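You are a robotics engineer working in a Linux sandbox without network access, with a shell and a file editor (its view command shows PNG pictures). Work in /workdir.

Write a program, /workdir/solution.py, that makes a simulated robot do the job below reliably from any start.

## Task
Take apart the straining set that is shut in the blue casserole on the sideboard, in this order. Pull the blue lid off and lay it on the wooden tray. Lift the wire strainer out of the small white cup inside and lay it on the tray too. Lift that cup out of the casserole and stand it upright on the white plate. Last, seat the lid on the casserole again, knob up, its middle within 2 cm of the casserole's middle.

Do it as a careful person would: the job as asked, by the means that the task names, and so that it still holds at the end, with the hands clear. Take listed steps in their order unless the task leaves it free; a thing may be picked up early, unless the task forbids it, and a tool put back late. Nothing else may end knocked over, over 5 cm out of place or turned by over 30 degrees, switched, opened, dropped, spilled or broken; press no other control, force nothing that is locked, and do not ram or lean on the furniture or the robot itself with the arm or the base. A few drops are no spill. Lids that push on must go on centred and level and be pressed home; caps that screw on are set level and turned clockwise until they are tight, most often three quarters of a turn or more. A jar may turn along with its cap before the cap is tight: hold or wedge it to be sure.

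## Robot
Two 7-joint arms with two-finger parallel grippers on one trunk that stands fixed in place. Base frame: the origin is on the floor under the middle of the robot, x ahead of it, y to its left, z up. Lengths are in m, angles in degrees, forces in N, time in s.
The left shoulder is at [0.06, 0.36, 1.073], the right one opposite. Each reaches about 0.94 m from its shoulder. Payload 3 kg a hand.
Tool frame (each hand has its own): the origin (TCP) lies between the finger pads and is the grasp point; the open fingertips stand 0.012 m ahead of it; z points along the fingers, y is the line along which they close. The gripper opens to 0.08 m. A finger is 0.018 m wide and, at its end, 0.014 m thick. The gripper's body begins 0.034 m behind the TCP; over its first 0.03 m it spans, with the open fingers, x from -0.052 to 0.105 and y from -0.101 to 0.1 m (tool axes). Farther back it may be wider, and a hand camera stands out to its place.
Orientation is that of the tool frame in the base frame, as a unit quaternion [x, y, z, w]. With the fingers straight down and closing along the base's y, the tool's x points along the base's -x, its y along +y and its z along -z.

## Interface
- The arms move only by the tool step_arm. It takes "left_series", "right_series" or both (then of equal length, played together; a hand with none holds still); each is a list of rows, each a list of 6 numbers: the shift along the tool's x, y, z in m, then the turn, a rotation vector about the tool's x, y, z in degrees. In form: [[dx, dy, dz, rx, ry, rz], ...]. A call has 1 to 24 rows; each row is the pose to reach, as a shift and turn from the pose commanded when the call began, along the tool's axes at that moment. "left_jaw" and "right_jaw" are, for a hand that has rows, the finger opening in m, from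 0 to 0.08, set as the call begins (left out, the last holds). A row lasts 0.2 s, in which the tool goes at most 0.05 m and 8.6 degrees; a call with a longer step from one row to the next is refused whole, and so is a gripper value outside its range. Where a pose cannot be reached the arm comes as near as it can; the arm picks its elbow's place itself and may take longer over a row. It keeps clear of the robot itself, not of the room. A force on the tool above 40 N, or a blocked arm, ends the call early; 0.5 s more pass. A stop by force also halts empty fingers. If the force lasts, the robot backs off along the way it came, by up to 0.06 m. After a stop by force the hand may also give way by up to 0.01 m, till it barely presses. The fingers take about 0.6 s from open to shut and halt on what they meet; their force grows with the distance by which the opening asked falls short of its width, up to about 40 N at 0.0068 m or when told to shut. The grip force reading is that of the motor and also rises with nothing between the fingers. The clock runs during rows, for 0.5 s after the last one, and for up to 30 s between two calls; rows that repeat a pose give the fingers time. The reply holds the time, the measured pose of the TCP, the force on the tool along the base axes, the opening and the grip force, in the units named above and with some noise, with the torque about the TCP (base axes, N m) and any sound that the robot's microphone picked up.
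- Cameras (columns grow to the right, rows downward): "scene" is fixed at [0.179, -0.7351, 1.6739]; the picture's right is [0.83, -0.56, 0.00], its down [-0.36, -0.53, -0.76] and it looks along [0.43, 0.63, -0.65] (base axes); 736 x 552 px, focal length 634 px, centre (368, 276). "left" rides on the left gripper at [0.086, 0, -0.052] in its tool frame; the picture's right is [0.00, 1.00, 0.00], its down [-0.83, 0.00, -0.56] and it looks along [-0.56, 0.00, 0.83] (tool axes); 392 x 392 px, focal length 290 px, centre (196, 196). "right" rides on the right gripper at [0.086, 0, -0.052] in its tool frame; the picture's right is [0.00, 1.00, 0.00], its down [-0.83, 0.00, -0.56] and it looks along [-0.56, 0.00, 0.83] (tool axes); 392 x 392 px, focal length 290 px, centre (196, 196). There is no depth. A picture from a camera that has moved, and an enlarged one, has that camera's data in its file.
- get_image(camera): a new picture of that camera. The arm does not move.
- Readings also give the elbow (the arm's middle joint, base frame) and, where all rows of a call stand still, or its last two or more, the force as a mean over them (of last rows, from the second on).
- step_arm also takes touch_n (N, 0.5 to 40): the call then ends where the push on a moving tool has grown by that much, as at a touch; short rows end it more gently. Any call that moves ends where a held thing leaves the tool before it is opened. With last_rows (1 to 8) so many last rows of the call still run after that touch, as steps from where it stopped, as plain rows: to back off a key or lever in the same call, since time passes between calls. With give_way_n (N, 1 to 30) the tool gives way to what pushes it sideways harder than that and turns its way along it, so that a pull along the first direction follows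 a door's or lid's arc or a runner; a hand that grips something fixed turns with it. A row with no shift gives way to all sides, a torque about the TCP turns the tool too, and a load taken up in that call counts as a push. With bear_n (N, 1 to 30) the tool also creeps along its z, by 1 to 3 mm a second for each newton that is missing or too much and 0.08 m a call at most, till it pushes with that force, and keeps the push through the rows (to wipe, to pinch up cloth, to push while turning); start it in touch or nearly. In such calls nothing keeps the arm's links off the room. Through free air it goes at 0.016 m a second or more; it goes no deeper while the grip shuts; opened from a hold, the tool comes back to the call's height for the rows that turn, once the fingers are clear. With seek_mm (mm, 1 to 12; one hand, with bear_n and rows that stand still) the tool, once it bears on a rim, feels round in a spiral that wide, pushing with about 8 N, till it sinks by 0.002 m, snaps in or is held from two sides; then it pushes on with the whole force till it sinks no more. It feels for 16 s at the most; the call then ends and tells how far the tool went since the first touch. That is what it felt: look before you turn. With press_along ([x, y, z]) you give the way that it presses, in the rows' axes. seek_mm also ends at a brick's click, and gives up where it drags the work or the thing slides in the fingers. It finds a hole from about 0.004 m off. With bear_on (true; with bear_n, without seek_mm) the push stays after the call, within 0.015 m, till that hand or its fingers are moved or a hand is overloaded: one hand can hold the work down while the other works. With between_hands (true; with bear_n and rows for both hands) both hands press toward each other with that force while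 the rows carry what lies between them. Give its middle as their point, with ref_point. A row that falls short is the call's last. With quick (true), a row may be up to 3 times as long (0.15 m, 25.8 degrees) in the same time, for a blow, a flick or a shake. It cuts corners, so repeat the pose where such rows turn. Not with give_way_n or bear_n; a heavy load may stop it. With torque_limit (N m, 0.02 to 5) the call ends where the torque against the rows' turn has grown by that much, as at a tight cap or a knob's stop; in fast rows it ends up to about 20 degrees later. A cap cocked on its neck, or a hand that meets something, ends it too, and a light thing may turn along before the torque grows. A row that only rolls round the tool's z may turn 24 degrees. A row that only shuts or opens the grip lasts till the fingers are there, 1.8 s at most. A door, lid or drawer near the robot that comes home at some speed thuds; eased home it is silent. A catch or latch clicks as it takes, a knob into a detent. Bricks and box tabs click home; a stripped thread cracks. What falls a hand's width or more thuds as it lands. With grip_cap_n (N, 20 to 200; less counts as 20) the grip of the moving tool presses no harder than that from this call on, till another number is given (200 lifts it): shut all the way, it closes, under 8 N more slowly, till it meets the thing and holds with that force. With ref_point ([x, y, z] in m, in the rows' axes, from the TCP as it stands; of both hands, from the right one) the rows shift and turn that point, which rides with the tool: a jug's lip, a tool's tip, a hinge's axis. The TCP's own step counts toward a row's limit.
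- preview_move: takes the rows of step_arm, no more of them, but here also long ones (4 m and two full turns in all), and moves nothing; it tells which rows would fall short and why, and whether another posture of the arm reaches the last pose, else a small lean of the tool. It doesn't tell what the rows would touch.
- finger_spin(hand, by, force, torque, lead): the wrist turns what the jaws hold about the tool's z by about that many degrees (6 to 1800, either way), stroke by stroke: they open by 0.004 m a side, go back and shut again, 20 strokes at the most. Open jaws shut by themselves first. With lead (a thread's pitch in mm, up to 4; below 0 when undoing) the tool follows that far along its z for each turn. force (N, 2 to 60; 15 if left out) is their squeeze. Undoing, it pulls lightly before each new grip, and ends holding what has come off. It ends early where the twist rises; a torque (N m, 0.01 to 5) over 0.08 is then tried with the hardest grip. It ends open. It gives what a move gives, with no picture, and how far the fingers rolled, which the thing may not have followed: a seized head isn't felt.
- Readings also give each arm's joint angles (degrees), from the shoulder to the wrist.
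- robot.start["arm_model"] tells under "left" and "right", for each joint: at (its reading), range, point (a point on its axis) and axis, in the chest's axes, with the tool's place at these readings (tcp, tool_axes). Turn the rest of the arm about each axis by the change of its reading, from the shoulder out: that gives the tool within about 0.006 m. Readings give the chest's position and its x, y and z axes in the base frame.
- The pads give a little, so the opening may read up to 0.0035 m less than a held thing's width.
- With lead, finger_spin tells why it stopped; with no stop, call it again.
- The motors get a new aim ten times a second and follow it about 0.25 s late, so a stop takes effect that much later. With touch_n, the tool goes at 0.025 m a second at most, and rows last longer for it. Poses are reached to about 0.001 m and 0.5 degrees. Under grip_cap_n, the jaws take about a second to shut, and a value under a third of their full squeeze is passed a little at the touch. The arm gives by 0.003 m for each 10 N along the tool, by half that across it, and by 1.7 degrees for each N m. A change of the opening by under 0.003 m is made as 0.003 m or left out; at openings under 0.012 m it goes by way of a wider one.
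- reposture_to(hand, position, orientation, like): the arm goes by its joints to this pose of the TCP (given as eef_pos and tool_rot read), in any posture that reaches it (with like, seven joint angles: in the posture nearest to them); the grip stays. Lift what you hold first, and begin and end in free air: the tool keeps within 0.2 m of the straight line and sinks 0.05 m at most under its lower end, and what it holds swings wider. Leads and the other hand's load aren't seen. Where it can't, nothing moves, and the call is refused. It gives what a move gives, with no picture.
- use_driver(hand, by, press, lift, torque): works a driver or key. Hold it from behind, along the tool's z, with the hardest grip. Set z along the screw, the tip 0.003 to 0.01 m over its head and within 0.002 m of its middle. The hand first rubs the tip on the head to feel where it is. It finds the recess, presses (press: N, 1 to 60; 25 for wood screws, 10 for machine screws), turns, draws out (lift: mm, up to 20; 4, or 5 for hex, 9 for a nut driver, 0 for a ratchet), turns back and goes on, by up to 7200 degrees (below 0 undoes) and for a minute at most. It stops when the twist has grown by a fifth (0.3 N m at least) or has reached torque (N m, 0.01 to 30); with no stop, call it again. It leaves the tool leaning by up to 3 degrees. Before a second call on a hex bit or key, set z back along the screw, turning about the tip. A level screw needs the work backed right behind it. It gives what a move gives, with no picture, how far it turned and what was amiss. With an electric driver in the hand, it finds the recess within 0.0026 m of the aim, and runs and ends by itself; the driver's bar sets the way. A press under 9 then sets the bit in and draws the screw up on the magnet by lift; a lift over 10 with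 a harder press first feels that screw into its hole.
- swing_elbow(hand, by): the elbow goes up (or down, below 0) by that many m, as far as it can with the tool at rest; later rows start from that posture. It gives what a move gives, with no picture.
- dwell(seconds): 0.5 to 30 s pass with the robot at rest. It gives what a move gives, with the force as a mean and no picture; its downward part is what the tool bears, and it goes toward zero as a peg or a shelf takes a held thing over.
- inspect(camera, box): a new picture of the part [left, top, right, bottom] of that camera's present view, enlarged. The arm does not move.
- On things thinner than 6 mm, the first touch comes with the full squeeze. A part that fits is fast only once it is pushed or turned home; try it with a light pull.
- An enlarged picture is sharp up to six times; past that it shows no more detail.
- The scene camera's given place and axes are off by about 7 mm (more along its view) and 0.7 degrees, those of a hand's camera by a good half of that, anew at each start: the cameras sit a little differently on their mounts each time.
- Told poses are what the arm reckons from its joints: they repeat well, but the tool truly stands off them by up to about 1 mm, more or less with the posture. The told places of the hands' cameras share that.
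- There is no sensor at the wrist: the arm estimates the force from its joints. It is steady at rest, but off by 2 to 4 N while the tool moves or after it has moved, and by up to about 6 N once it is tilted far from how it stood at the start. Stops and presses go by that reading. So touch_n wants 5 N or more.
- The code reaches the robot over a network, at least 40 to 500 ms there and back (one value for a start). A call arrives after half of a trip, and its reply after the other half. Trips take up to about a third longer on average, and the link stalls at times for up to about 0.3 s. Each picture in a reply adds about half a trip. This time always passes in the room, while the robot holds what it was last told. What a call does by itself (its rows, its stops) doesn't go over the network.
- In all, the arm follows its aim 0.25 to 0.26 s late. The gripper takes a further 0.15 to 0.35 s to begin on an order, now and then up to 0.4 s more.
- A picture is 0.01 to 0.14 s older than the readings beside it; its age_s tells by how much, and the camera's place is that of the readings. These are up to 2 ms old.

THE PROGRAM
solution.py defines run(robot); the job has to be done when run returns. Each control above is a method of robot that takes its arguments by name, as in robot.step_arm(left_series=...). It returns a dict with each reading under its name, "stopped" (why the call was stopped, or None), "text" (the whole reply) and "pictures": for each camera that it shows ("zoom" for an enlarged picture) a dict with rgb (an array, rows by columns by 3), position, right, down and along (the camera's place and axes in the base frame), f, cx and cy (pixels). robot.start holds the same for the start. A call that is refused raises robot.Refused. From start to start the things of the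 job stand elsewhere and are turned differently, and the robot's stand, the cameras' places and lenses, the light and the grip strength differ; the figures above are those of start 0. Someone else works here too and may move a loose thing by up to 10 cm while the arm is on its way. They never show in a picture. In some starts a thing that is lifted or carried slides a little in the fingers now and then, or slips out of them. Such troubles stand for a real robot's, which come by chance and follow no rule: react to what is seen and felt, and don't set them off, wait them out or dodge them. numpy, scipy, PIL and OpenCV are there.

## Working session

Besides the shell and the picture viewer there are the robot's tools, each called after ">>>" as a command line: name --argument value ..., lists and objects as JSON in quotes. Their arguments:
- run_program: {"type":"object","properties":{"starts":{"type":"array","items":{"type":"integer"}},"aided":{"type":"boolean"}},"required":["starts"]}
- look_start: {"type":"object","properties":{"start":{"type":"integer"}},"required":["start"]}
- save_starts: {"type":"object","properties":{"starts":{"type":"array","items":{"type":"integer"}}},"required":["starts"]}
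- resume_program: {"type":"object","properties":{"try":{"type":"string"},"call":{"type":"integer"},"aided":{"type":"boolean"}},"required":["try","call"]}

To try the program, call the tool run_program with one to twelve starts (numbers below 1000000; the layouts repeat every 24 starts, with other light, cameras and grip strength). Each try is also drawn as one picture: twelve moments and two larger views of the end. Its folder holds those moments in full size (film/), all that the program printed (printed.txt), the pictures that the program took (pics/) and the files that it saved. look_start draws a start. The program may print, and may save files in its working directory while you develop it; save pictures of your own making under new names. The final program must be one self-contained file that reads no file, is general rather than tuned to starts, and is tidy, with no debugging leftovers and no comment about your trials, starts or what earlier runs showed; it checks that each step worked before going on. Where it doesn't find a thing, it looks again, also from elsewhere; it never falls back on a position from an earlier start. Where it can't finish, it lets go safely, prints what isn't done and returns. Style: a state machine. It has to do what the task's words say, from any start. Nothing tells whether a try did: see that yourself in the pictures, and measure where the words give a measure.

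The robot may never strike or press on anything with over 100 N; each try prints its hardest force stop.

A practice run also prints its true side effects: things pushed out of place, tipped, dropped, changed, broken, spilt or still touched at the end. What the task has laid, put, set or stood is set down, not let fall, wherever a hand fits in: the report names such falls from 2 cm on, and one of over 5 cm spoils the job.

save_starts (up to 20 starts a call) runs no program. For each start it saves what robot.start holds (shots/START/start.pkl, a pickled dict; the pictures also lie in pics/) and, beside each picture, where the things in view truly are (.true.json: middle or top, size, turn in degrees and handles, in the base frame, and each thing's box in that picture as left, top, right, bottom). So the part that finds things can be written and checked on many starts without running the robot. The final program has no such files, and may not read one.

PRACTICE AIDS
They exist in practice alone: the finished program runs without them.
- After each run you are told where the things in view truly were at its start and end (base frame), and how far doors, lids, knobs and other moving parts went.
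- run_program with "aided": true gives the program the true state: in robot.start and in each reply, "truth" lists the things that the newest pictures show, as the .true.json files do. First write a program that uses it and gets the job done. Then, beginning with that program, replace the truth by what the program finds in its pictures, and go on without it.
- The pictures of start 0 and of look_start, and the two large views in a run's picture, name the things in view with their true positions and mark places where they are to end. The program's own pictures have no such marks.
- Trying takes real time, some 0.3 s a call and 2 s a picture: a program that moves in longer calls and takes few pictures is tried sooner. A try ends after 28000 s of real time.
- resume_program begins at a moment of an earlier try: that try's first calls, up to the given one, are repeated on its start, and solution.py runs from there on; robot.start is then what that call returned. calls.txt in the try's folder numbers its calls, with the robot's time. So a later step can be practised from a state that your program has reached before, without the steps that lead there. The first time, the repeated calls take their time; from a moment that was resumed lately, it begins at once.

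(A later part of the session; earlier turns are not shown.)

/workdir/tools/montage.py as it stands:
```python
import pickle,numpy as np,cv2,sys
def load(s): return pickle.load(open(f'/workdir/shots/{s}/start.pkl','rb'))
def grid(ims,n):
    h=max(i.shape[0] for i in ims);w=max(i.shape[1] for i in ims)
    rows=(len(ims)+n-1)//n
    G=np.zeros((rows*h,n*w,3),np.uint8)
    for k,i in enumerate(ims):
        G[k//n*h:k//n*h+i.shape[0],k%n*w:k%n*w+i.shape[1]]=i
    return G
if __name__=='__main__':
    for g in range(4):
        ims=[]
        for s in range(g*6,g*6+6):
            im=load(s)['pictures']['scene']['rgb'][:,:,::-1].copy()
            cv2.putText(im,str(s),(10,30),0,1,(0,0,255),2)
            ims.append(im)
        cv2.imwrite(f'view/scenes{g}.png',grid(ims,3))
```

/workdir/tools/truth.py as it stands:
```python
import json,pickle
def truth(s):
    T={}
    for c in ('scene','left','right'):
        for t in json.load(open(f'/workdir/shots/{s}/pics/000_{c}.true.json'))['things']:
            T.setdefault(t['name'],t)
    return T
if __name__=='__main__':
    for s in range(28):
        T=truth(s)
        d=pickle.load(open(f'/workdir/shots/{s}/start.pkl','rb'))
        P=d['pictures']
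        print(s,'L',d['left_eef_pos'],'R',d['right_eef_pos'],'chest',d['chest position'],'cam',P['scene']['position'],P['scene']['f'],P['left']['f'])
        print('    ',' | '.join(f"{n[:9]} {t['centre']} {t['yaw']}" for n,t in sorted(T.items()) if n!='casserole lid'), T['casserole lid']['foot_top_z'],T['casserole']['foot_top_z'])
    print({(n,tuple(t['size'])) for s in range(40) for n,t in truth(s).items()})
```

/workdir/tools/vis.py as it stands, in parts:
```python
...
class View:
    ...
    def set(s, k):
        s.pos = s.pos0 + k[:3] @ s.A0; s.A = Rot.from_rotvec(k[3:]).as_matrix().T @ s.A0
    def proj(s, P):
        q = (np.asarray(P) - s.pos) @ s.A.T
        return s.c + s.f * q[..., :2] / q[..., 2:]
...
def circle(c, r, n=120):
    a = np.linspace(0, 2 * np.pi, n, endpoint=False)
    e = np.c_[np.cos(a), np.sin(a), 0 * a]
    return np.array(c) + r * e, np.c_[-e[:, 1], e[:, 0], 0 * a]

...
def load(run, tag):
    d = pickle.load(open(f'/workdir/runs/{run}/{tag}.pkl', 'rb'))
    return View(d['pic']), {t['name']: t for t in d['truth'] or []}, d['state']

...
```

View /workdir/view/m.png

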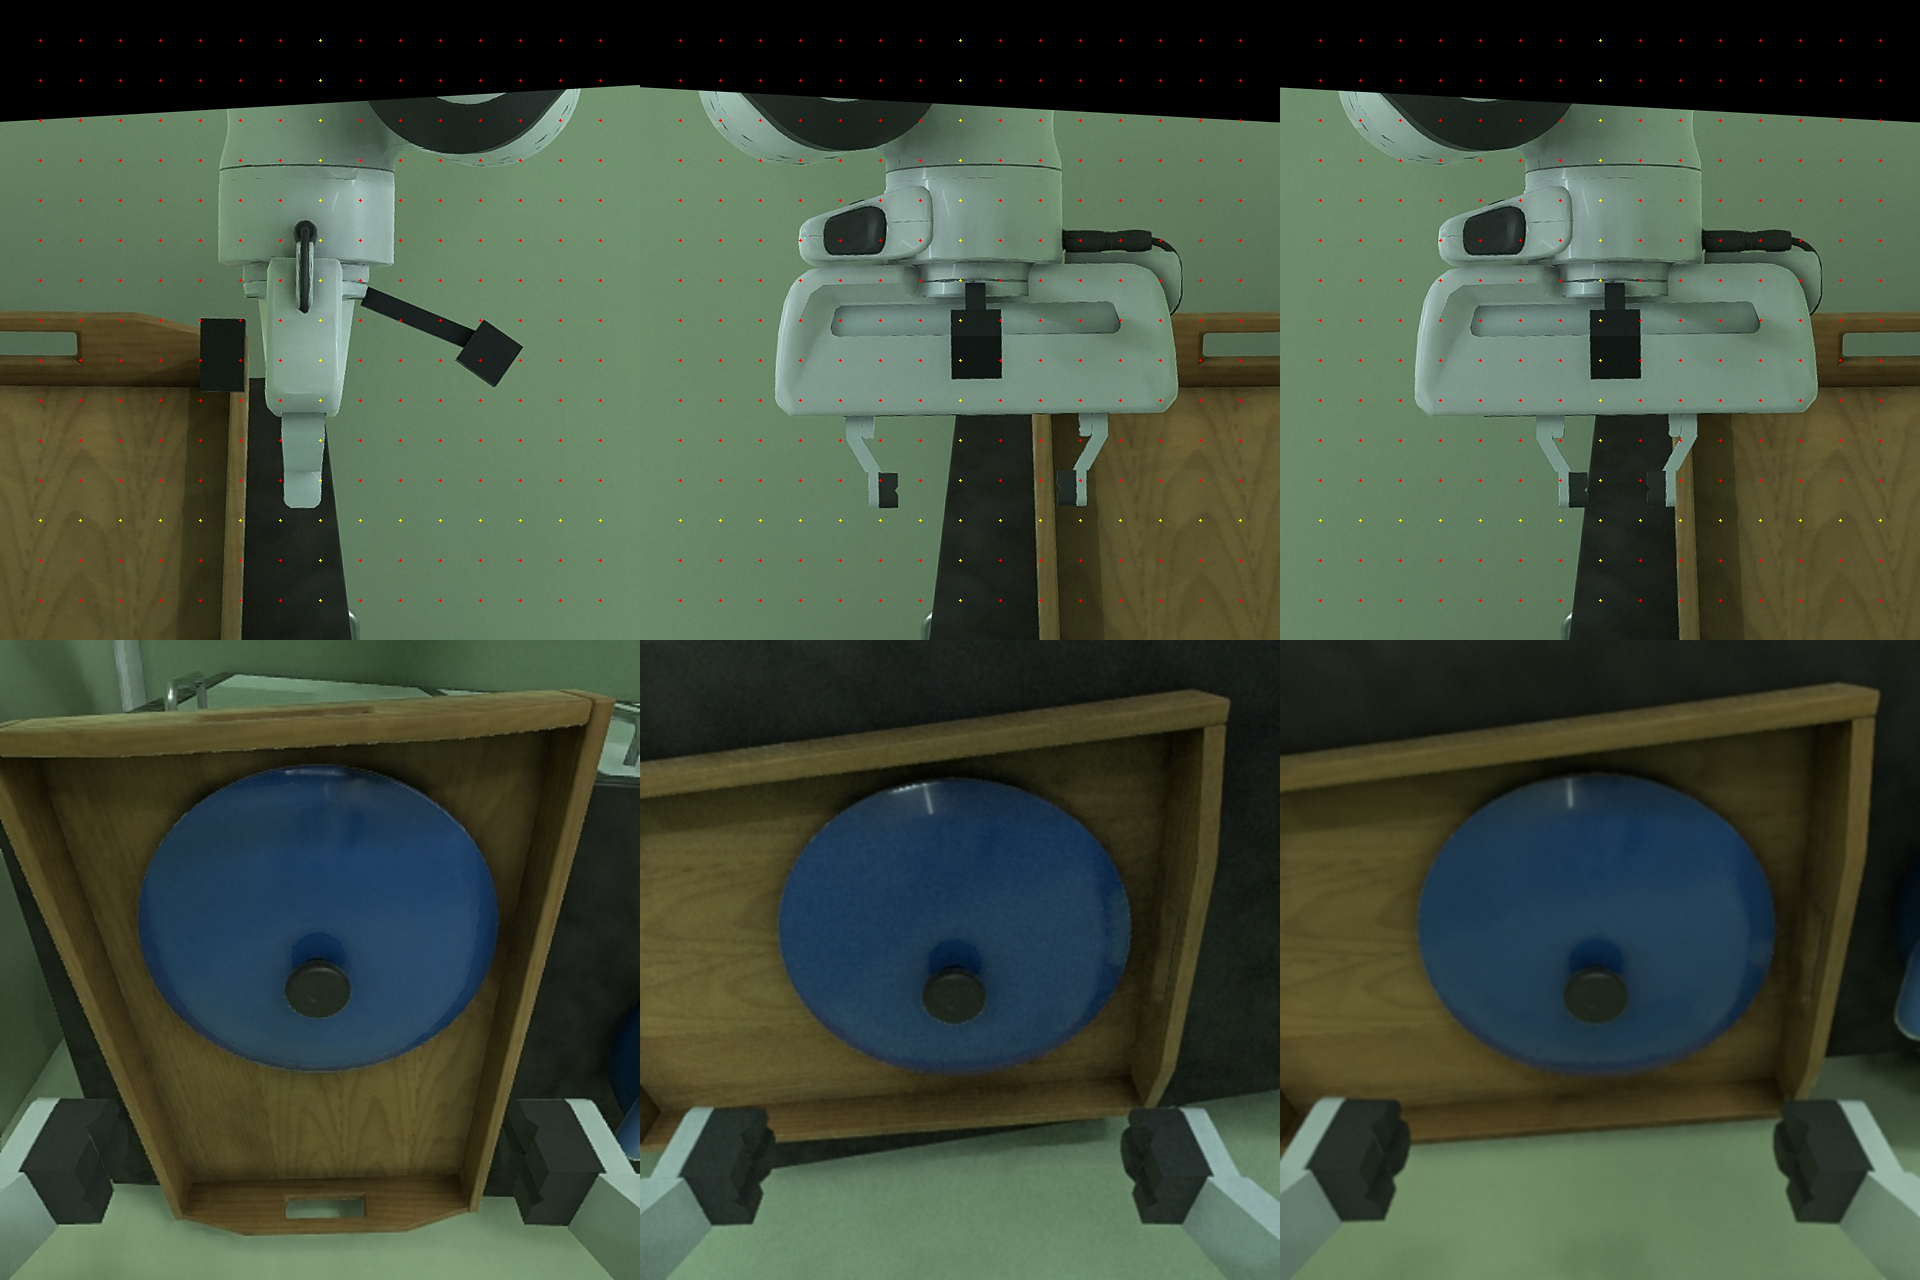

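```bash
cd /workdir; cat > tools/geo5.py <<'E'
import sys; sys.path.insert(0,'tools')
from vis import *
from montage import grid,load as ls
from truth import truth
K=pickle.load(open('tools/K.pkl','rb'))
ims=[]
for s in (4,9,3):
    v,T,_=load(f'004_start{s}','t0'); v.set(K[s][4:]); t=truth(s)['wooden tray']
    R=Rot.from_euler('z',t['yaw'],degrees=True); o=np.r_[t['centre'][:2],.82]
    im=cv2.convertScaleAbs(cv2.resize(v.rgb[:,:,::-1],(784,784),interpolation=cv2.INTER_CUBIC),alpha=1.6)
    def dots(P,col):
        P=np.array(P,float)
        for a,b in zip(P,np.roll(P,-1,0)):
            for q in v.proj(o+R.apply(a+np.linspace(0,1,max(2,int(np.linalg.norm(b-a)/.015)))[:,None]*(b-a))): cv2.circle(im,tuple(np.round(q*2+.5).astype(int).tolist()),1,col,-1)
    for L,W,z,col in((.23,.155,0,(0,0,255)),(.23,.155,.045,(0,255,255)),(.219,.144,.045,(255,255,0)),(.219,.144,.009,(255,0,255))):
        dots([[L,W,z],[-L,W,z],[-L,-W,z],[L,-W,z]],col)
    for x in(-.23,.23): dots([[x,-.15,.045],[x,-.07,.062],[x,.07,.062],[x,.15,.045]],(255,255,255))
    ims.append(im)
cv2.imwrite('view/m.png',grid(ims,3))
S={}
for s in range(40):
    T=truth(s)
    for cam,p in ls(s)['pictures'].items():
        v=View(p);h,w=v.rgb.shape[:2]
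        for n,z,r in(('casserole lid',.95,.06),('wooden tray',.83,.08),('white plate',.83,.05)):
            if n not in T: continue
            uv=v.proj(circle([*T[n]['centre'][:2],z],r,20)[0]).astype(int)
            if (uv>0).all() and (uv[:,0]<w).all() and (uv[:,1]<h).all():
                c=np.median(v.rgb[uv[:,1],uv[:,0]],0)+4
                S.setdefault(n,[]).append([np.log(c[0]/c[1]),np.log(c[2]/c[1]),c[1]])
for n,a in S.items(): print(n,len(a),'\n',np.percentile(a,[0,3,10,50,90,97,100],axis=0).T.round(2))
E
python3 tools/geo5.py
```

```text
casserole lid 62 
 [[-7.200e-01 -6.800e-01 -6.500e-01 -5.800e-01 -4.800e-01 -4.300e-01
  -2.900e-01]
 [-2.000e-02  1.700e-01  2.500e-01  3.400e-01  4.100e-01  4.300e-01
   4.500e-01]
 [ 3.900e+01  4.792e+01  5.410e+01  6.275e+01  7.810e+01  8.508e+01
   1.050e+02]]
wooden tray 71 
 [[-1.400e-01  3.000e-02  5.000e-02  8.000e-02  1.100e-01  1.500e-01
   2.100e-01]
 [-6.800e-01 -6.500e-01 -6.300e-01 -5.800e-01 -5.200e-01 -5.100e-01
  -2.000e-01]
 [ 5.000e+01  6.450e+01  6.900e+01  8.200e+01  9.550e+01  9.945e+01
   1.080e+02]]
white plate 61 
 [[-3.600e-01 -3.000e-01 -3.000e-01 -2.600e-01 -2.300e-01 -2.100e-01
  -2.000e-01]
 [-1.000e-01 -9.000e-02 -8.000e-02 -4.000e-02 -0.000e+00  0.000e+00
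   3.000e-02]
 [ 1.070e+02  1.195e+02  1.315e+02  1.500e+02  1.690e+02  1.844e+02
   1.925e+02]]
```

View /workdir/view/m.png

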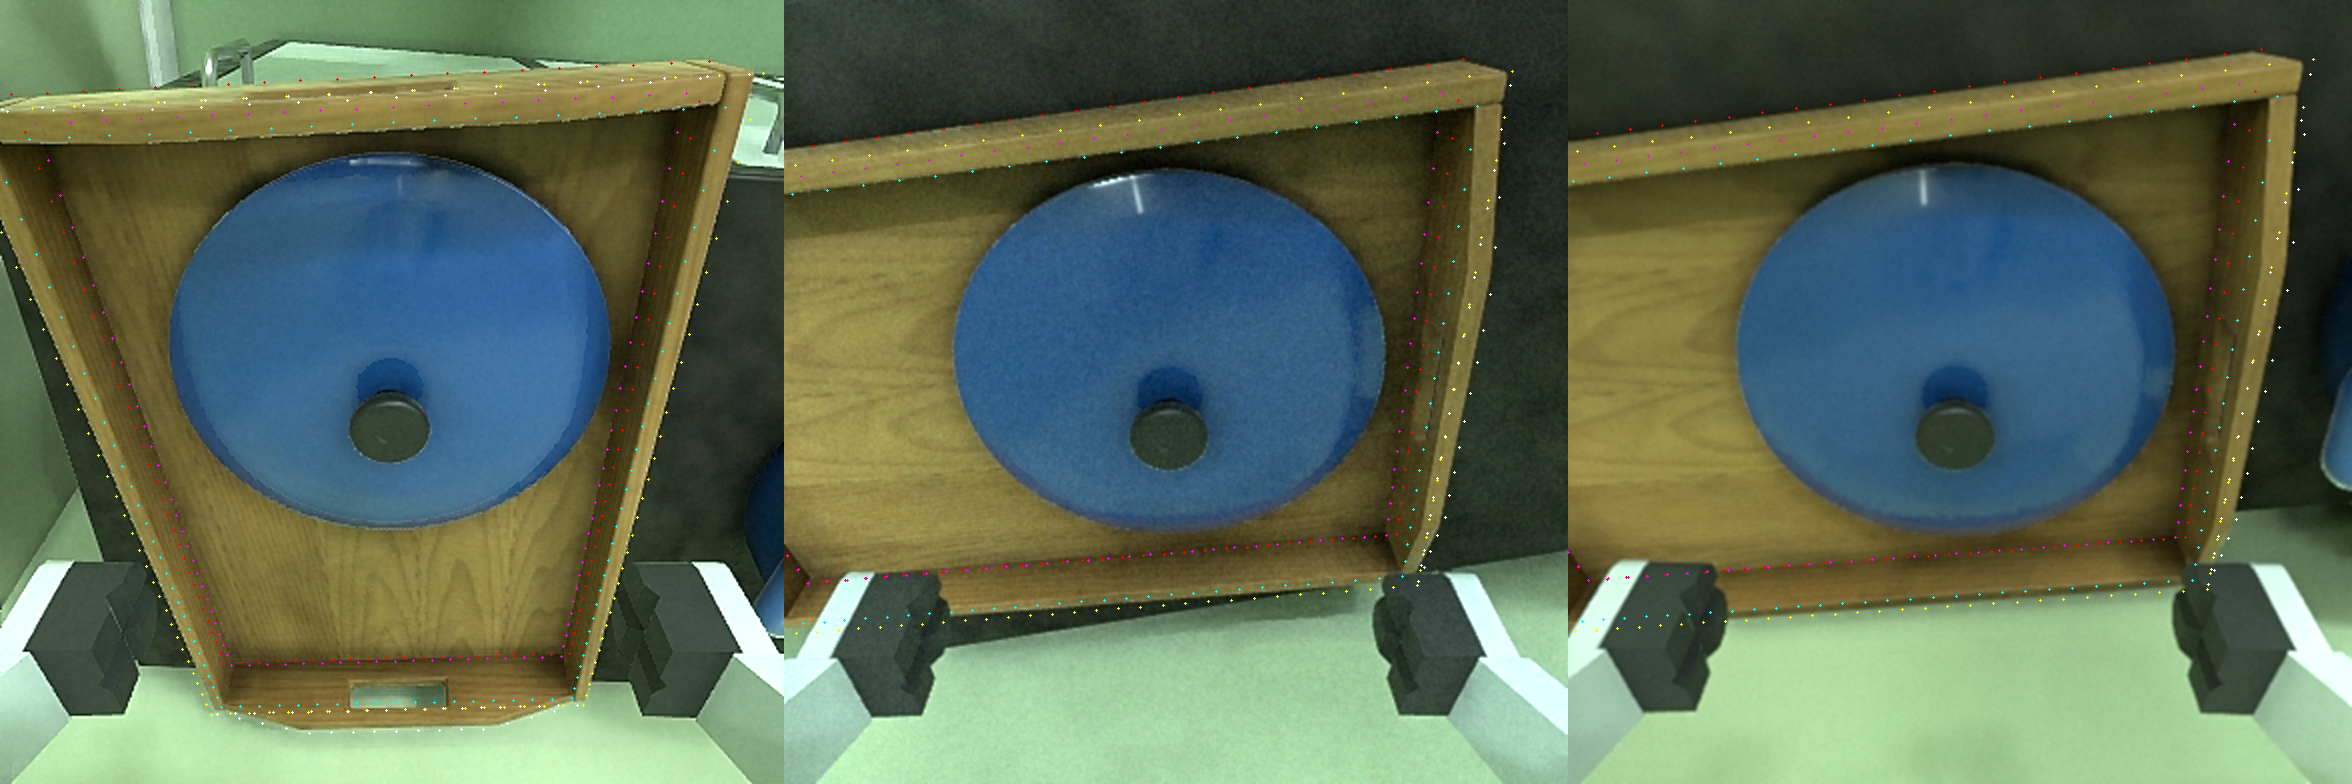

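```bash
cd /workdir; mkdir -p src; cat > src/1_geometry.py <<'E'
"""Take the straining set out of the blue casserole and shut the casserole again.

A state machine (class Job) does the four transfers in turn: the lid to the tray, the
strainer to the tray, the cup to the plate, the lid back on the casserole. Things are
found by fitting their outlines to the pictures; grips and set-down places are chosen
for reach and for the hand's clearance; every transfer is checked by grip, touch and
sight, and done again if it did not work.

Lengths are in m, angles in degrees, forces in N. A pose is a 4 x 4 matrix in the base
frame, and most functions take whole stacks of poses.
"""
from dataclasses import dataclass, field
from enum import Enum, auto
from itertools import product

import cv2
import numpy as np
from scipy.optimize import least_squares
from scipy.spatial.transform import Rotation


# ------------------------------------------------------------------------ geometry

def shift(x=0.0, y=0.0, z=0.0):
    """Pure translations; the arguments broadcast."""
    offset = np.stack(np.broadcast_arrays(x, y, z), -1)
    poses = np.tile(np.eye(4), offset.shape[:-1] + (1, 1))
    poses[..., :3, 3] = offset
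    return poses


def turn(x=0.0, y=0.0, z=0.0):
    """Pure rotations by a rotation vector; the arguments broadcast."""
    vector = np.stack(np.broadcast_arrays(x, y, z), -1).astype(float)
    poses = np.tile(np.eye(4), vector.shape[:-1] + (1, 1))
    matrices = Rotation.from_rotvec(vector.reshape(-1, 3), degrees=True).as_matrix()
    poses[..., :3, :3] = matrices.reshape(vector.shape + (3,))
    return poses


def make_pose(position, rotation):
    pose = shift(*position)
    pose[:3, :3] = rotation.as_matrix()
    return pose


def nudge(poses, steps):
    """Poses shifted along the base axes and turned about their own, by rows of six."""
    steps = np.moveaxis(steps, -1, 0)
    return shift(*steps[:3]) @ poses @ turn(*steps[3:])


def raised(poses, height):
    return shift(z=height) @ poses


def inverse(poses):
    return np.linalg.inv(poses)


def place_of(poses):
    return poses[..., :3, 3]


def transform(poses, points):
    return points @ np.swapaxes(poses[..., :3, :3], -1, -2) + poses[..., None, :3, 3]


def rotation_vector(pose):
    return Rotation.from_matrix(pose[:3, :3]).as_rotvec(degrees=True)


def lean_of(poses):
    """Angle between a pose's z axis and the vertical."""
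    return np.degrees(np.arccos(np.clip(poses[..., 2, 2], -1, 1)))


def gap_xy(a, b):
    return np.linalg.norm(place_of(a)[..., :2] - place_of(b)[..., :2], axis=-1)


def unit(vectors):
    return vectors / np.maximum(np.linalg.norm(vectors, axis=-1, keepdims=True), 1e-9)


def wrap(angle, middle=0.0):
    return (angle - middle + 180) % 360 - 180 + middle


def ramp(value, zero, one):
    return np.clip((value - zero) / (one - zero), 0, 1)


def grid(*axes):
    """All combinations of the given values, as one flat array for each axis."""
    return [values.ravel() for values in np.meshgrid(*axes, indexing="ij")]


def span(half, step):
    count = int(round(half / step))
    return np.arange(-count, count + 1) * step


def circle(radius, z=0.0, count=48):
    """Points and tangents of a circle about the z axis."""
    angle = np.linspace(0, 2 * np.pi, count, endpoint=False)
    cos, sin = np.cos(angle), np.sin(angle)
    return np.c_[radius * cos, radius * sin, np.full(count, z)], np.c_[-sin, cos, 0 * cos]


def line(start, end, count):
    """Points and tangents along a straight edge."""
    start, end = np.array(start, float), np.array(end, float)
    share = (np.arange(count)[:, None] + 0.5) / count
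    return start + share * (end - start), np.tile(unit(end - start), (count, 1))


def box(xs, ys, zs):
    return np.array(list(product(xs, ys, zs)), float)


E
cat > src/2_things.py <<'E'
# -------------------------------------------------------------------------- things

TOP = 0.82                  # height of the sideboard's top
POT_RIM = 0.111             # heights over the sideboard's top
POT_FLOOR = 0.006
TRAY_FLOOR = 0.009
PLATE_RIM = 0.020
PLATE_FLOOR = 0.007
TRAY_INSIDE = np.array([0.219, 0.144])      # half length and half width within the walls
LID_RADIUS = 0.1224
LID_SKIRT = 0.0095          # the lid's rim over its lowest edge
LID_SEATED = 0.0025         # the lid's rim over the casserole's when it is shut
KNOB_GRIP = 0.039           # where the knob is gripped, over the lid's rim
CUP_HEIGHT = 0.044
CUP_WALL = 0.0425           # radius of the middle of the cup's wall
SIEVE_RING = 0.0335
SIEVE_GRIP = 0.062          # where the handle is gripped, from the middle of the ring
SIEVE_LENGTH = 0.14         # from the middle of the ring to the end of the handle
SIEVE_DEPTH = 0.0335        # the ring's middle over a flat top that the strainer lies on
SIEVE_PITCH = 13.0          # slope of the handle when it lies there


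@dataclass
class Shape:
    """A thing's outline, colours and solid parts, in its own frame."""
    curves: list            # (points, tangents[, direction from which they are seen])
    patches: list           # (points, colour, weight)
    coarse: float           # widest and narrowest blur of its edges in the search
    fine: float
    rings: list             # solids: (inner radius, outer radius, top)
    blocks: list = field(default_factory=list)      # (x, y, half x, half y, top)

    def __post_init__(self):
        self.points = np.concatenate([curve[0] for curve in self.curves])
        self.tangents = np.concatenate([curve[1] for curve in self.curves])
        self.facing = np.concatenate([np.tile(curve[2] if len(curve) > 2 else (0, 0, 0),
                                              (len(curve[0]), 1)) for curve in self.curves])

    def distance(self, pose, points, flat=False):
        """From base-frame points to the solids; with flat, as seen from above."""
        x, y, z = np.moveaxis(transform(inverse(pose), points), -1, 0)
        radius = np.hypot(x, y)
        parts = [(np.maximum(inner - radius, radius - outer), top)
                 for inner, outer, top in self.rings]
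        parts += [(np.maximum(abs(x - bx) - half_x, abs(y - by) - half_y), top)
                  for bx, by, half_x, half_y, top in self.blocks]
        nearest = np.inf
        for beside, top in parts:
            above = -1.0 if flat else z - top
            outside = np.hypot(np.maximum(beside, 0), np.maximum(above, 0))
            nearest = np.minimum(nearest, outside + np.minimum(np.maximum(beside, above), 0))
        return nearest


def tray_shape():
    """Origin under the middle of the floor, x along the long side."""
    length, width, side, end = 0.23, 0.155, 0.044, 0.062
    curves, blocks = [], []
    for s in (-1, 1):
        curves += [
            (*line((-length, s * width, 0), (length, s * width, 0), 20), (0, s, 0)),
            (*line((-length, s * width, side), (length, s * width, side), 20), (0, -s, 0)),
            (*line((s * length, -width, 0), (s * length, width, 0), 16), (s, 0, 0)),
            (*line((s * length, -0.07, end), (s * length, 0.07, end), 8), (-s, 0, 0))]
        curves += [(*line((s * length, t * 0.075, end), (s * length, t * width, side), 4),
                    (-s, 0, 0)) for t in (-1, 1)]
        blocks += [(0, s * 0.1495, length, 0.0055, side), (s * 0.2245, 0, 0.0055, width, end)]
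    inside = np.r_[box(span(0.2, 0.08), (-0.13, 0.13), [0.02]),
                   box((-0.21, 0.21), (-0.11, 0, 0.11), [0.02])]
    around = np.r_[box(span(0.2, 0.1), (-0.2, 0.2), [0.02]),
                   box((-0.28, 0.28), (-0.11, 0, 0.11), [0.02])]
    return Shape(curves, [(inside, "wood", 1.5), (around, "wood", -1.5)], 0.012, 0.001, [],
                 blocks + [(0, 0, length, width, TRAY_FLOOR)])


def strainer_shape():
    """Origin in the middle of the ring, x along the handle, z out of the bowl."""
    curves = [circle(SIEVE_RING, count=28), line((-0.0465, -0.005, 0), (-0.0465, 0.005, 0), 1),
              line((SIEVE_LENGTH, -0.004, 0), (SIEVE_LENGTH, 0.004, 0), 1)]
    for s in (-1, 1):
        curves += [line((0.037, s * 0.0097, 0), (0.053, s * 0.006, 0), 3),
                   line((0.053, s * 0.006, 0), (0.133, s * 0.008, 0), 11),
                   line((-0.044, s * 0.0075, 0), (-0.037, s * 0.0075, 0), 1)]
    return Shape(curves, [(circle(0.015, -0.004, 8)[0], "mesh", 0.5)], 0.004, 0.0016,
                 [(-1, 0.036, 0.002)], [(0.046, 0, 0.095, 0.01, 0.002)])


# Round things have their origin in the middle of the rim.
SHAPES = {
    "lid": Shape([circle(LID_RADIUS, count=72), circle(0.0198, 0.0455, 12)],
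                 [(np.r_[circle(0.06, 0.015, 8)[0], circle(0.1, 0.006, 16)[0]], "blue", 1.0),
                  (circle(0.008, 0.05, 4)[0], "blue", -0.4)], 0.01, 0.0007,
                 [(-1, 0.123, 0.01), (-1, 0.09, 0.017), (-1, 0.055, 0.023), (-1, 0.021, 0.052)]),
    "casserole": Shape([circle(0.119, count=72)],
                       [(circle(0.09, 0, 16)[0], "blue", -0.5),
                        (circle(0.1, 0, 16)[0], "dark", -0.5)], 0.01, 0.0016,
                       [(0.114, 0.155, 0), (-1, 0.12, POT_FLOOR - POT_RIM)]),
    "plate": Shape([circle(0.105, count=60)],
                   [(np.r_[circle(0.06, -0.01, 6)[0], circle(0.09, 0, 12)[0]], "white", 1.0),
                    (circle(0.125, 0, 16)[0], "dark", 0.7)], 0.01, 0.0007,
                   [(0.075, 0.105, 0.001), (-1, 0.1, PLATE_FLOOR - PLATE_RIM)]),
    "cup": Shape([circle(CUP_WALL)], [], 0.004, 0.002,
                 [(0.04, 0.045, 0.002), (-1, 0.045, -0.038)]),
    "tray": tray_shape(),
    "strainer": strainer_shape(),
}


E
cat > src/3_sight.py <<'E'
# --------------------------------------------------------------------------- sight

class View:
    """One picture, with its camera and the image measures that outlines are fitted to."""

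    def __init__(self, camera, picture, mounts):
        self.camera = camera
        self.mounts = mounts        # by camera: how it truly sits against what is told
        axes = np.array([picture["right"], picture["down"], picture["along"]]).T
        self.told = make_pose(picture["position"], Rotation.from_matrix(axes))
        self.focal = picture["f"]
        self.centre = np.array([picture["cx"], picture["cy"]], np.float32) - 0.5
        self.rgb = picture["rgb"].astype(np.float32)
        self.free = np.ones(self.rgb.shape[:2], np.float32)
        self.cache = {}

        tone = cv2.GaussianBlur(np.sqrt(self.rgb / 255), (0, 0), 0.8)
        dx = cv2.Sobel(tone, cv2.CV_32F, 1, 0) / 8
        dy = cv2.Sobel(tone, cv2.CV_32F, 0, 1) / 8
        self.energy = (dx * dx + dy * dy).sum(-1)
        self.grain = 6 * float(np.quantile(self.energy, 0.4)) + 2e-5
        # Edge directions as doubled angles, so that both flanks of a wire agree.
        self.direction = np.dstack([(dy * dy - dx * dx).sum(-1), -2 * (dx * dy).sum(-1)])

    @property
    def pose(self):
        return self.told @ self.mounts[self.camera]

    def pixels(self, points):
        """Picture places of points in the camera's frame; far off for those behind it."""
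        depth = points[..., 2:]
        places = self.centre + self.focal * points[..., :2] / np.maximum(depth, 0.01)
        return np.where(depth > 0.01, places, np.float32(-1e4))

    def hide(self, points, radius):
        """Leave out of all fits what lies behind a convex body about these points."""
        local = transform(inverse(self.pose), points)
        local = local[local[:, 2] > 0.02]
        if len(local):
            spread = (local[:, None] + circle(radius, count=12)[0]).reshape(-1, 3)
            outline = cv2.convexHull(self.pixels(spread).clip(-3e4, 3e4).astype(np.int32))
            cv2.fillConvexPoly(self.free, outline, 0.0)

    def colour(self, name):
        """How much each pixel is of that kind, from 0 to 1, and whether it is free."""
        if name not in self.cache:
            red, green, blue = np.moveaxis(np.log(cv2.GaussianBlur(self.rgb, (0, 0), 2) + 4), -1, 0)
            if name == "blue":
                share = ramp(blue - red, 0.45, 0.65) * ramp(blue - green, 0.02, 0.14)
            elif name == "wood":
                share = ramp(red - blue, 0.28, 0.45) * ramp(red - green, -0.14, -0.04)
            elif name == "white":
                share = ramp(green, 4.2, 4.6) * ramp(abs(blue - green + 0.05), 0.24, 0.14)
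            elif name == "dark":
                share = ramp(green, 4.3, 3.9)
            else:
                aligned = np.linalg.norm(cv2.GaussianBlur(self.direction, (0, 0), 3), axis=-1)
                jumbled = cv2.GaussianBlur(self.energy, (0, 0), 3) - aligned
                share = ramp(jumbled / self.grain, 0.5, 3.0)
            self.cache[name] = np.dstack([share, self.free]).astype(np.float32)
        return self.cache[name]

    def edges(self, blur, distance, even):
        """The edge field, blurred by so many metres at that distance, and what is free.

        With even, faint and strong edges count alike.
        """
        level = max(round(2 * np.log2(blur * self.focal / max(distance, 0.05))), -1)
        if (level, even) not in self.cache:
            sigma = 2 ** (level / 2)
            power = self.energy + self.grain
            scale = max(1.0, sigma / 2) / power if even else 1 / np.sqrt(power * self.grain)
            flow = cv2.GaussianBlur(self.direction * (scale * self.free)[..., None], (0, 0), sigma)
            self.cache[level, even] = np.dstack([flow, self.free]).astype(np.float32)
        return self.cache[level, even]


def sample(image, places):
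    places = places.astype(np.float32)
    return cv2.remap(image, places[..., 0], places[..., 1], cv2.INTER_LINEAR)


def outline_in(view, shape, poses, every=1):
    """Picture places and directions of a shape's outline, and which of it faces the camera."""
    local = (inverse(view.pose) @ poses).astype(np.float32)
    turned = np.swapaxes(local[..., :3, :3], -1, -2)
    points = transform(local, shape.points[::every].astype(np.float32))
    tangents = shape.tangents[::every].astype(np.float32) @ turned
    facing = (shape.facing[::every].astype(np.float32) @ turned * points).sum(-1) <= 0
    along = unit(tangents[..., :2] * points[..., 2:] - points[..., :2] * tangents[..., 2:])
    return view.pixels(points), along, facing


def agreement(flow, along):
    """How well the sampled edge field runs along the given directions."""
    x, y = along[..., 0], along[..., 1]
    return flow[..., 0] * (x * x - y * y) + flow[..., 1] * 2 * x * y


def distance_from(view, poses):
    return float(np.median(np.linalg.norm(place_of(poses) - place_of(view.pose), axis=-1)))


def likeness(shape, poses, views, blur, every=1):
    """For each pose, how much the pictures look as if the shape stood there."""
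    if len(poses) > 8000:
        return np.concatenate([likeness(shape, part, views, blur, every)
                               for part in np.array_split(poses, len(poses) // 4000)])
    found, seen = 0.0, 0.15 * len(shape.points[::every])
    for view in views:
        places, along, facing = outline_in(view, shape, poses, every)
        flow = sample(view.edges(blur, distance_from(view, poses), True), places)
        found = found + (np.minimum(agreement(flow, along), 0.9) * facing).sum(-1)
        seen = seen + (np.maximum(flow[..., 2], 0.25) * facing).sum(-1)
    score = found / seen
    for points, colour, weight in shape.patches:
        found, seen = 0.0, 0.15 * len(points)
        for view in views:
            local = (inverse(view.pose) @ poses).astype(np.float32)
            share = sample(view.colour(colour), view.pixels(transform(local, points)))
            found = found + (share[..., 0] * share[..., 1]).sum(-1)
            seen = seen + share[..., 1].sum(-1)
        score = score + weight * found / seen
    return score


def nearest_edges(view, shape, pose, reach):
    """For each outline point, the best edge across it within so many pixels."""
    places, along, facing = outline_in(view, shape, pose)
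    across = np.c_[-along[:, 1], along[:, 0]]
    offsets = span(reach + 0.5, 0.5)
    flow = sample(view.edges(shape.fine, distance_from(view, pose), False),
                  places[:, None] + offsets[:, None] * across[:, None])
    strength = agreement(flow, along[:, None])
    best = strength[:, 1:-1].argmax(1) + 1
    before, peak, after = (strength[np.arange(len(best)), best + k] for k in (-1, 0, 1))
    offset = offsets[best] + 0.25 * (before - after) / np.minimum(before - 2 * peak + after, -1e-6)
    seen = facing & (flow[..., 2].min(1) > 0.99)
    good = seen & (peak > 0.35) & (peak >= np.maximum(before, after))
    return places + offset[:, None] * across, across, good, seen


def fit(sightings, camera=None, reaches=(4, 2.5, 2)):
    """Least-squares fit of outlines to edges; returns the poses.

    A sighting is (shape, pose, freedom, views), the freedom being the leeway of the six
    numbers of nudge(). If a camera is named, how it sits on its mount is fitted too.
    """
    mounts = sightings[0][3][0].mounts
    leeway = [freedom for _, _, freedom, _ in sightings]
    if camera:
        leeway.append([0.006] * 3 + [0.6] * 3 if camera == "scene" else [0.003] * 3 + [0.3] * 3)
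    leeway = np.array(leeway, float)
    loose = leeway > 0

    def poses_for(values):
        steps = np.zeros(leeway.shape)
        steps[loose] = values * leeway[loose]
        if camera:
            mounts[camera] = nudge(np.eye(4), steps[-1])
        return [nudge(sighting[1], step) for sighting, step in zip(sightings, steps)]

    def misfit(values, matches):
        poses, errors = poses_for(values), []
        for index, view, (target, across, good, _) in matches:
            places = view.pixels(transform(inverse(view.pose) @ poses[index],
                                           sightings[index][0].points))
            errors.append(((places - target) * across).sum(-1)[good])
        errors = np.concatenate(errors)
        return np.r_[values, 0.7 * np.sign(errors) * np.sqrt(np.log1p((errors / 0.7) ** 2))]

    values = np.zeros(loose.sum())
    poses = [sighting[1] for sighting in sightings]
    for reach in reaches:
        matches = [(index, view, nearest_edges(view, shape, poses[index], reach))
                   for index, (shape, _, _, views) in enumerate(sightings) for view in views]
        values = least_squares(misfit, values, args=(matches,), max_nfev=15, ftol=1e-4).x
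        poses = poses_for(values)
    return poses


def support(shape, pose, views):
    """The share of the visible outline that lies on edges, and how much of it is visible."""
    matches = [nearest_edges(view, shape, pose, 2) for view in views]
    good = sum(match[2].sum() for match in matches)
    seen = sum(match[3].sum() for match in matches)
    return good / max(seen, 1), seen / len(shape.points)


def search(shape, seeds, freedom, views, keep=6):
    """The pose near one of the seeds that matches the pictures best, and its likeness."""
    random = np.random.default_rng(0)
    scores = likeness(shape, seeds, views, shape.coarse, every=2)
    best = []
    while len(best) < keep and scores.max() > -np.inf:
        best.append(seeds[scores.argmax()])
        apart = np.linalg.norm(place_of(seeds) - place_of(best[-1]), axis=-1)
        scores[apart < 3 * shape.coarse] = -np.inf
    best = np.array(best)
    for scale in np.geomspace(1, 0.12, 9):
        steps = random.normal(size=(len(best), 120, 6)) * freedom * scale
        steps[:, 0] = 0
        tries = nudge(best[:, None], steps)
        blur = max(shape.coarse * scale, shape.fine, 0.002)
        scores = likeness(shape, tries.reshape(-1, 4, 4), views, blur).reshape(len(best), -1)
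        best = tries[np.arange(len(best)), scores.argmax(1)]
    return best[scores.max(1).argmax()], scores.max()


E
cat > tools/lib.py <<'E'
import glob,types,sys,pickle
def build(): return ''.join(open(f).read() for f in sorted(glob.glob('/workdir/src/*.py')))
S=types.ModuleType('S'); sys.modules['S']=S
exec(compile(build(),'S','exec'),S.__dict__)
E
cat > tools/t_coarse.py <<'E'
import sys,time; sys.path.insert(0,'tools')
from lib import S; from S import *
from truth import truth
for s in range(0,40,2):
    d=pickle.load(open(f'shots/{s}/start.pkl','rb')) if (pickle:=__import__('pickle')) else 0
    M={c:np.eye(4) for c in('scene','left','right')}
    V=[View(c,p,M) for c,p in d['pictures'].items()]
    T=truth(s); out=[];t0=time.time()
    x,y=grid(np.arange(.25,1.15,.02),np.arange(-1,.65,.02))
    for n,tn,seeds,fr in(('lid','casserole lid',shift(x,y,TOP+POT_RIM+LID_SEATED),[.012,.012,0,0,0,0]),('plate','white plate',shift(x,y,TOP+PLATE_RIM),[.012,.012,0,0,0,0]),
        ('tray','wooden tray',(shift(x,y,TOP)[::3,None]@turn(z=np.arange(0,180,15))).reshape(-1,4,4),[.02,.02,0,0,0,7])):
        p,sc=search(SHAPES[n],seeds,np.array(fr),V)
        p,=fit([(SHAPES[n],p,fr,V)])
        e=(place_of(p)[:2]-T[tn]['centre'][:2])*1e3
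        ya=wrap(2*(np.degrees(np.arctan2(p[1,0],p[0,0]))-T[tn]['yaw']))/2 if n=='tray' else 0
        out.append('%s %4.0f %4.0f %4.1f sc %.2f sup %.2f %.1f'%(n,*e,ya,sc,*support(SHAPES[n],p,V)))
    print(s,' | '.join(out),'%.1fs'%(time.time()-t0))
E
python3 tools/t_coarse.py
```

```text
0 lid    2   10  0.0 sc 1.04 sup 0.62 2.2 | plate    2   15  0.0 sc 1.89 sup 0.85 1.4 | tray    2    8 -0.5 sc 1.62 sup 0.64 1.2 1.3s
2 lid   -4   11  0.0 sc 1.01 sup 0.58 2.6 | plate   -3   16  0.0 sc 2.01 sup 0.68 2.0 | tray    4   14  0.5 sc 1.70 sup 0.77 0.8 1.3s
4 lid  -13   -1  0.0 sc 1.13 sup 0.74 1.6 | plate  -11   -5  0.0 sc 2.24 sup 0.89 1.9 | tray   -7   -0  0.5 sc 1.47 sup 0.63 0.8 1.4s
6 lid    9  -33  0.0 sc 1.09 sup 0.56 2.0 | plate   14  -25  0.0 sc 1.83 sup 0.71 2.0 | tray   -1  -28  0.8 sc 1.52 sup 0.56 0.8 1.3s
8 lid   20    1  0.0 sc 1.11 sup 0.64 1.7 | plate   21   -2  0.0 sc 2.05 sup 0.71 1.6 | tray   18   -1  0.3 sc 1.48 sup 0.52 0.7 1.2s
10 lid  -14   13  0.0 sc 1.16 sup 0.70 1.9 | plate  -18   11  0.0 sc 1.72 sup 0.82 0.7 | tray  -12    7  0.1 sc 1.81 sup 0.85 0.7 1.3s
12 lid   -1   -2  0.0 sc 1.08 sup 0.44 2.1 | plate  -14  -14  0.0 sc 1.59 sup 0.55 1.6 | tray  -14   -8 -0.2 sc 1.82 sup 0.61 0.8 1.4s
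14 lid   -7  -10  0.0 sc 1.31 sup 0.71 1.5 | plate  -10  -16  0.0 sc 1.91 sup 0.66 1.7 | tray   -4   -9  0.6 sc 1.82 sup 0.71 0.7 1.4s
16 lid    6   -2  0.0 sc 1.27 sup 0.65 2.4 | plate    0    0  0.0 sc 2.20 sup 0.80 1.6 | tray   51   -6  3.3 sc 1.26 sup 0.42 0.8 1.4s
18 lid   13    1  0.0 sc 1.32 sup 0.60 2.3 | plate   10    3  0.0 sc 2.11 sup 0.73 1.7 | tray   18    5 -0.2 sc 1.79 sup 0.70 0.9 1.3s
20 lid    2    5  0.0 sc 0.87 sup 0.50 1.9 | plate   15   14  0.0 sc 1.87 sup 0.73 1.5 | tray   41   13  3.8 sc 1.51 sup 0.54 1.1 1.4s
22 lid   -0    0  0.0 sc 1.01 sup 0.51 2.2 | plate    3    3  0.0 sc 1.98 sup 0.74 2.0 | tray   20  -43  3.1 sc 1.41 sup 0.56 0.8 1.3s
24 lid    6   -9  0.0 sc 1.16 sup 0.59 1.8 | plate    7  -15  0.0 sc 1.69 sup 0.88 1.0 | tray    8   -6  0.3 sc 1.80 sup 0.82 1.2 1.4s
26 lid    9   -2  0.0 sc 0.80 sup 0.55 2.4 | plate    8    5  0.0 sc 1.97 sup 0.68 2.0 | tray   -1    5  0.9 sc 1.56 sup 0.73 0.8 1.2s
28 lid   -9    8  0.0 sc 1.26 sup 0.65 1.9 | plate    2    2  0.0 sc 2.12 sup 0.67 1.9 | tray   16    7  0.5 sc 1.01 sup 0.45 0.9 1.3s
30 lid   -1    0  0.0 sc 1.00 sup 0.48 2.2 | plate   -7   -1  0.0 sc 1.52 sup 0.61 1.7 | tray    8    8 -0.3 sc 1.77 sup 0.75 0.8 1.4s
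32 lid   -3   -2  0.0 sc 1.30 sup 0.64 1.6 | plate    0    0  0.0 sc 2.23 sup 1.00 1.5 | tray    7  -10  0.0 sc 1.58 sup 0.74 0.8 1.4s
34 lid   11   -3  0.0 sc 0.88 sup 0.59 2.2 | plate   16   -4  0.0 sc 2.04 sup 0.94 1.1 | tray   11  -21  0.2 sc 1.21 sup 0.53 0.8 1.3s
36 lid    3    3  0.0 sc 1.07 sup 0.61 2.2 | plate    3    2  0.0 sc 1.60 sup 0.56 1.5 | tray   -5   13  0.2 sc 1.73 sup 0.72 0.8 1.4s
38 lid   -4   -8  0.0 sc 1.38 sup 0.65 2.2 | plate   -3  -13  0.0 sc 2.00 sup 0.76 1.7 | tray   10   -5  0.6 sc 1.73 sup 0.59 0.7 1.3s
```

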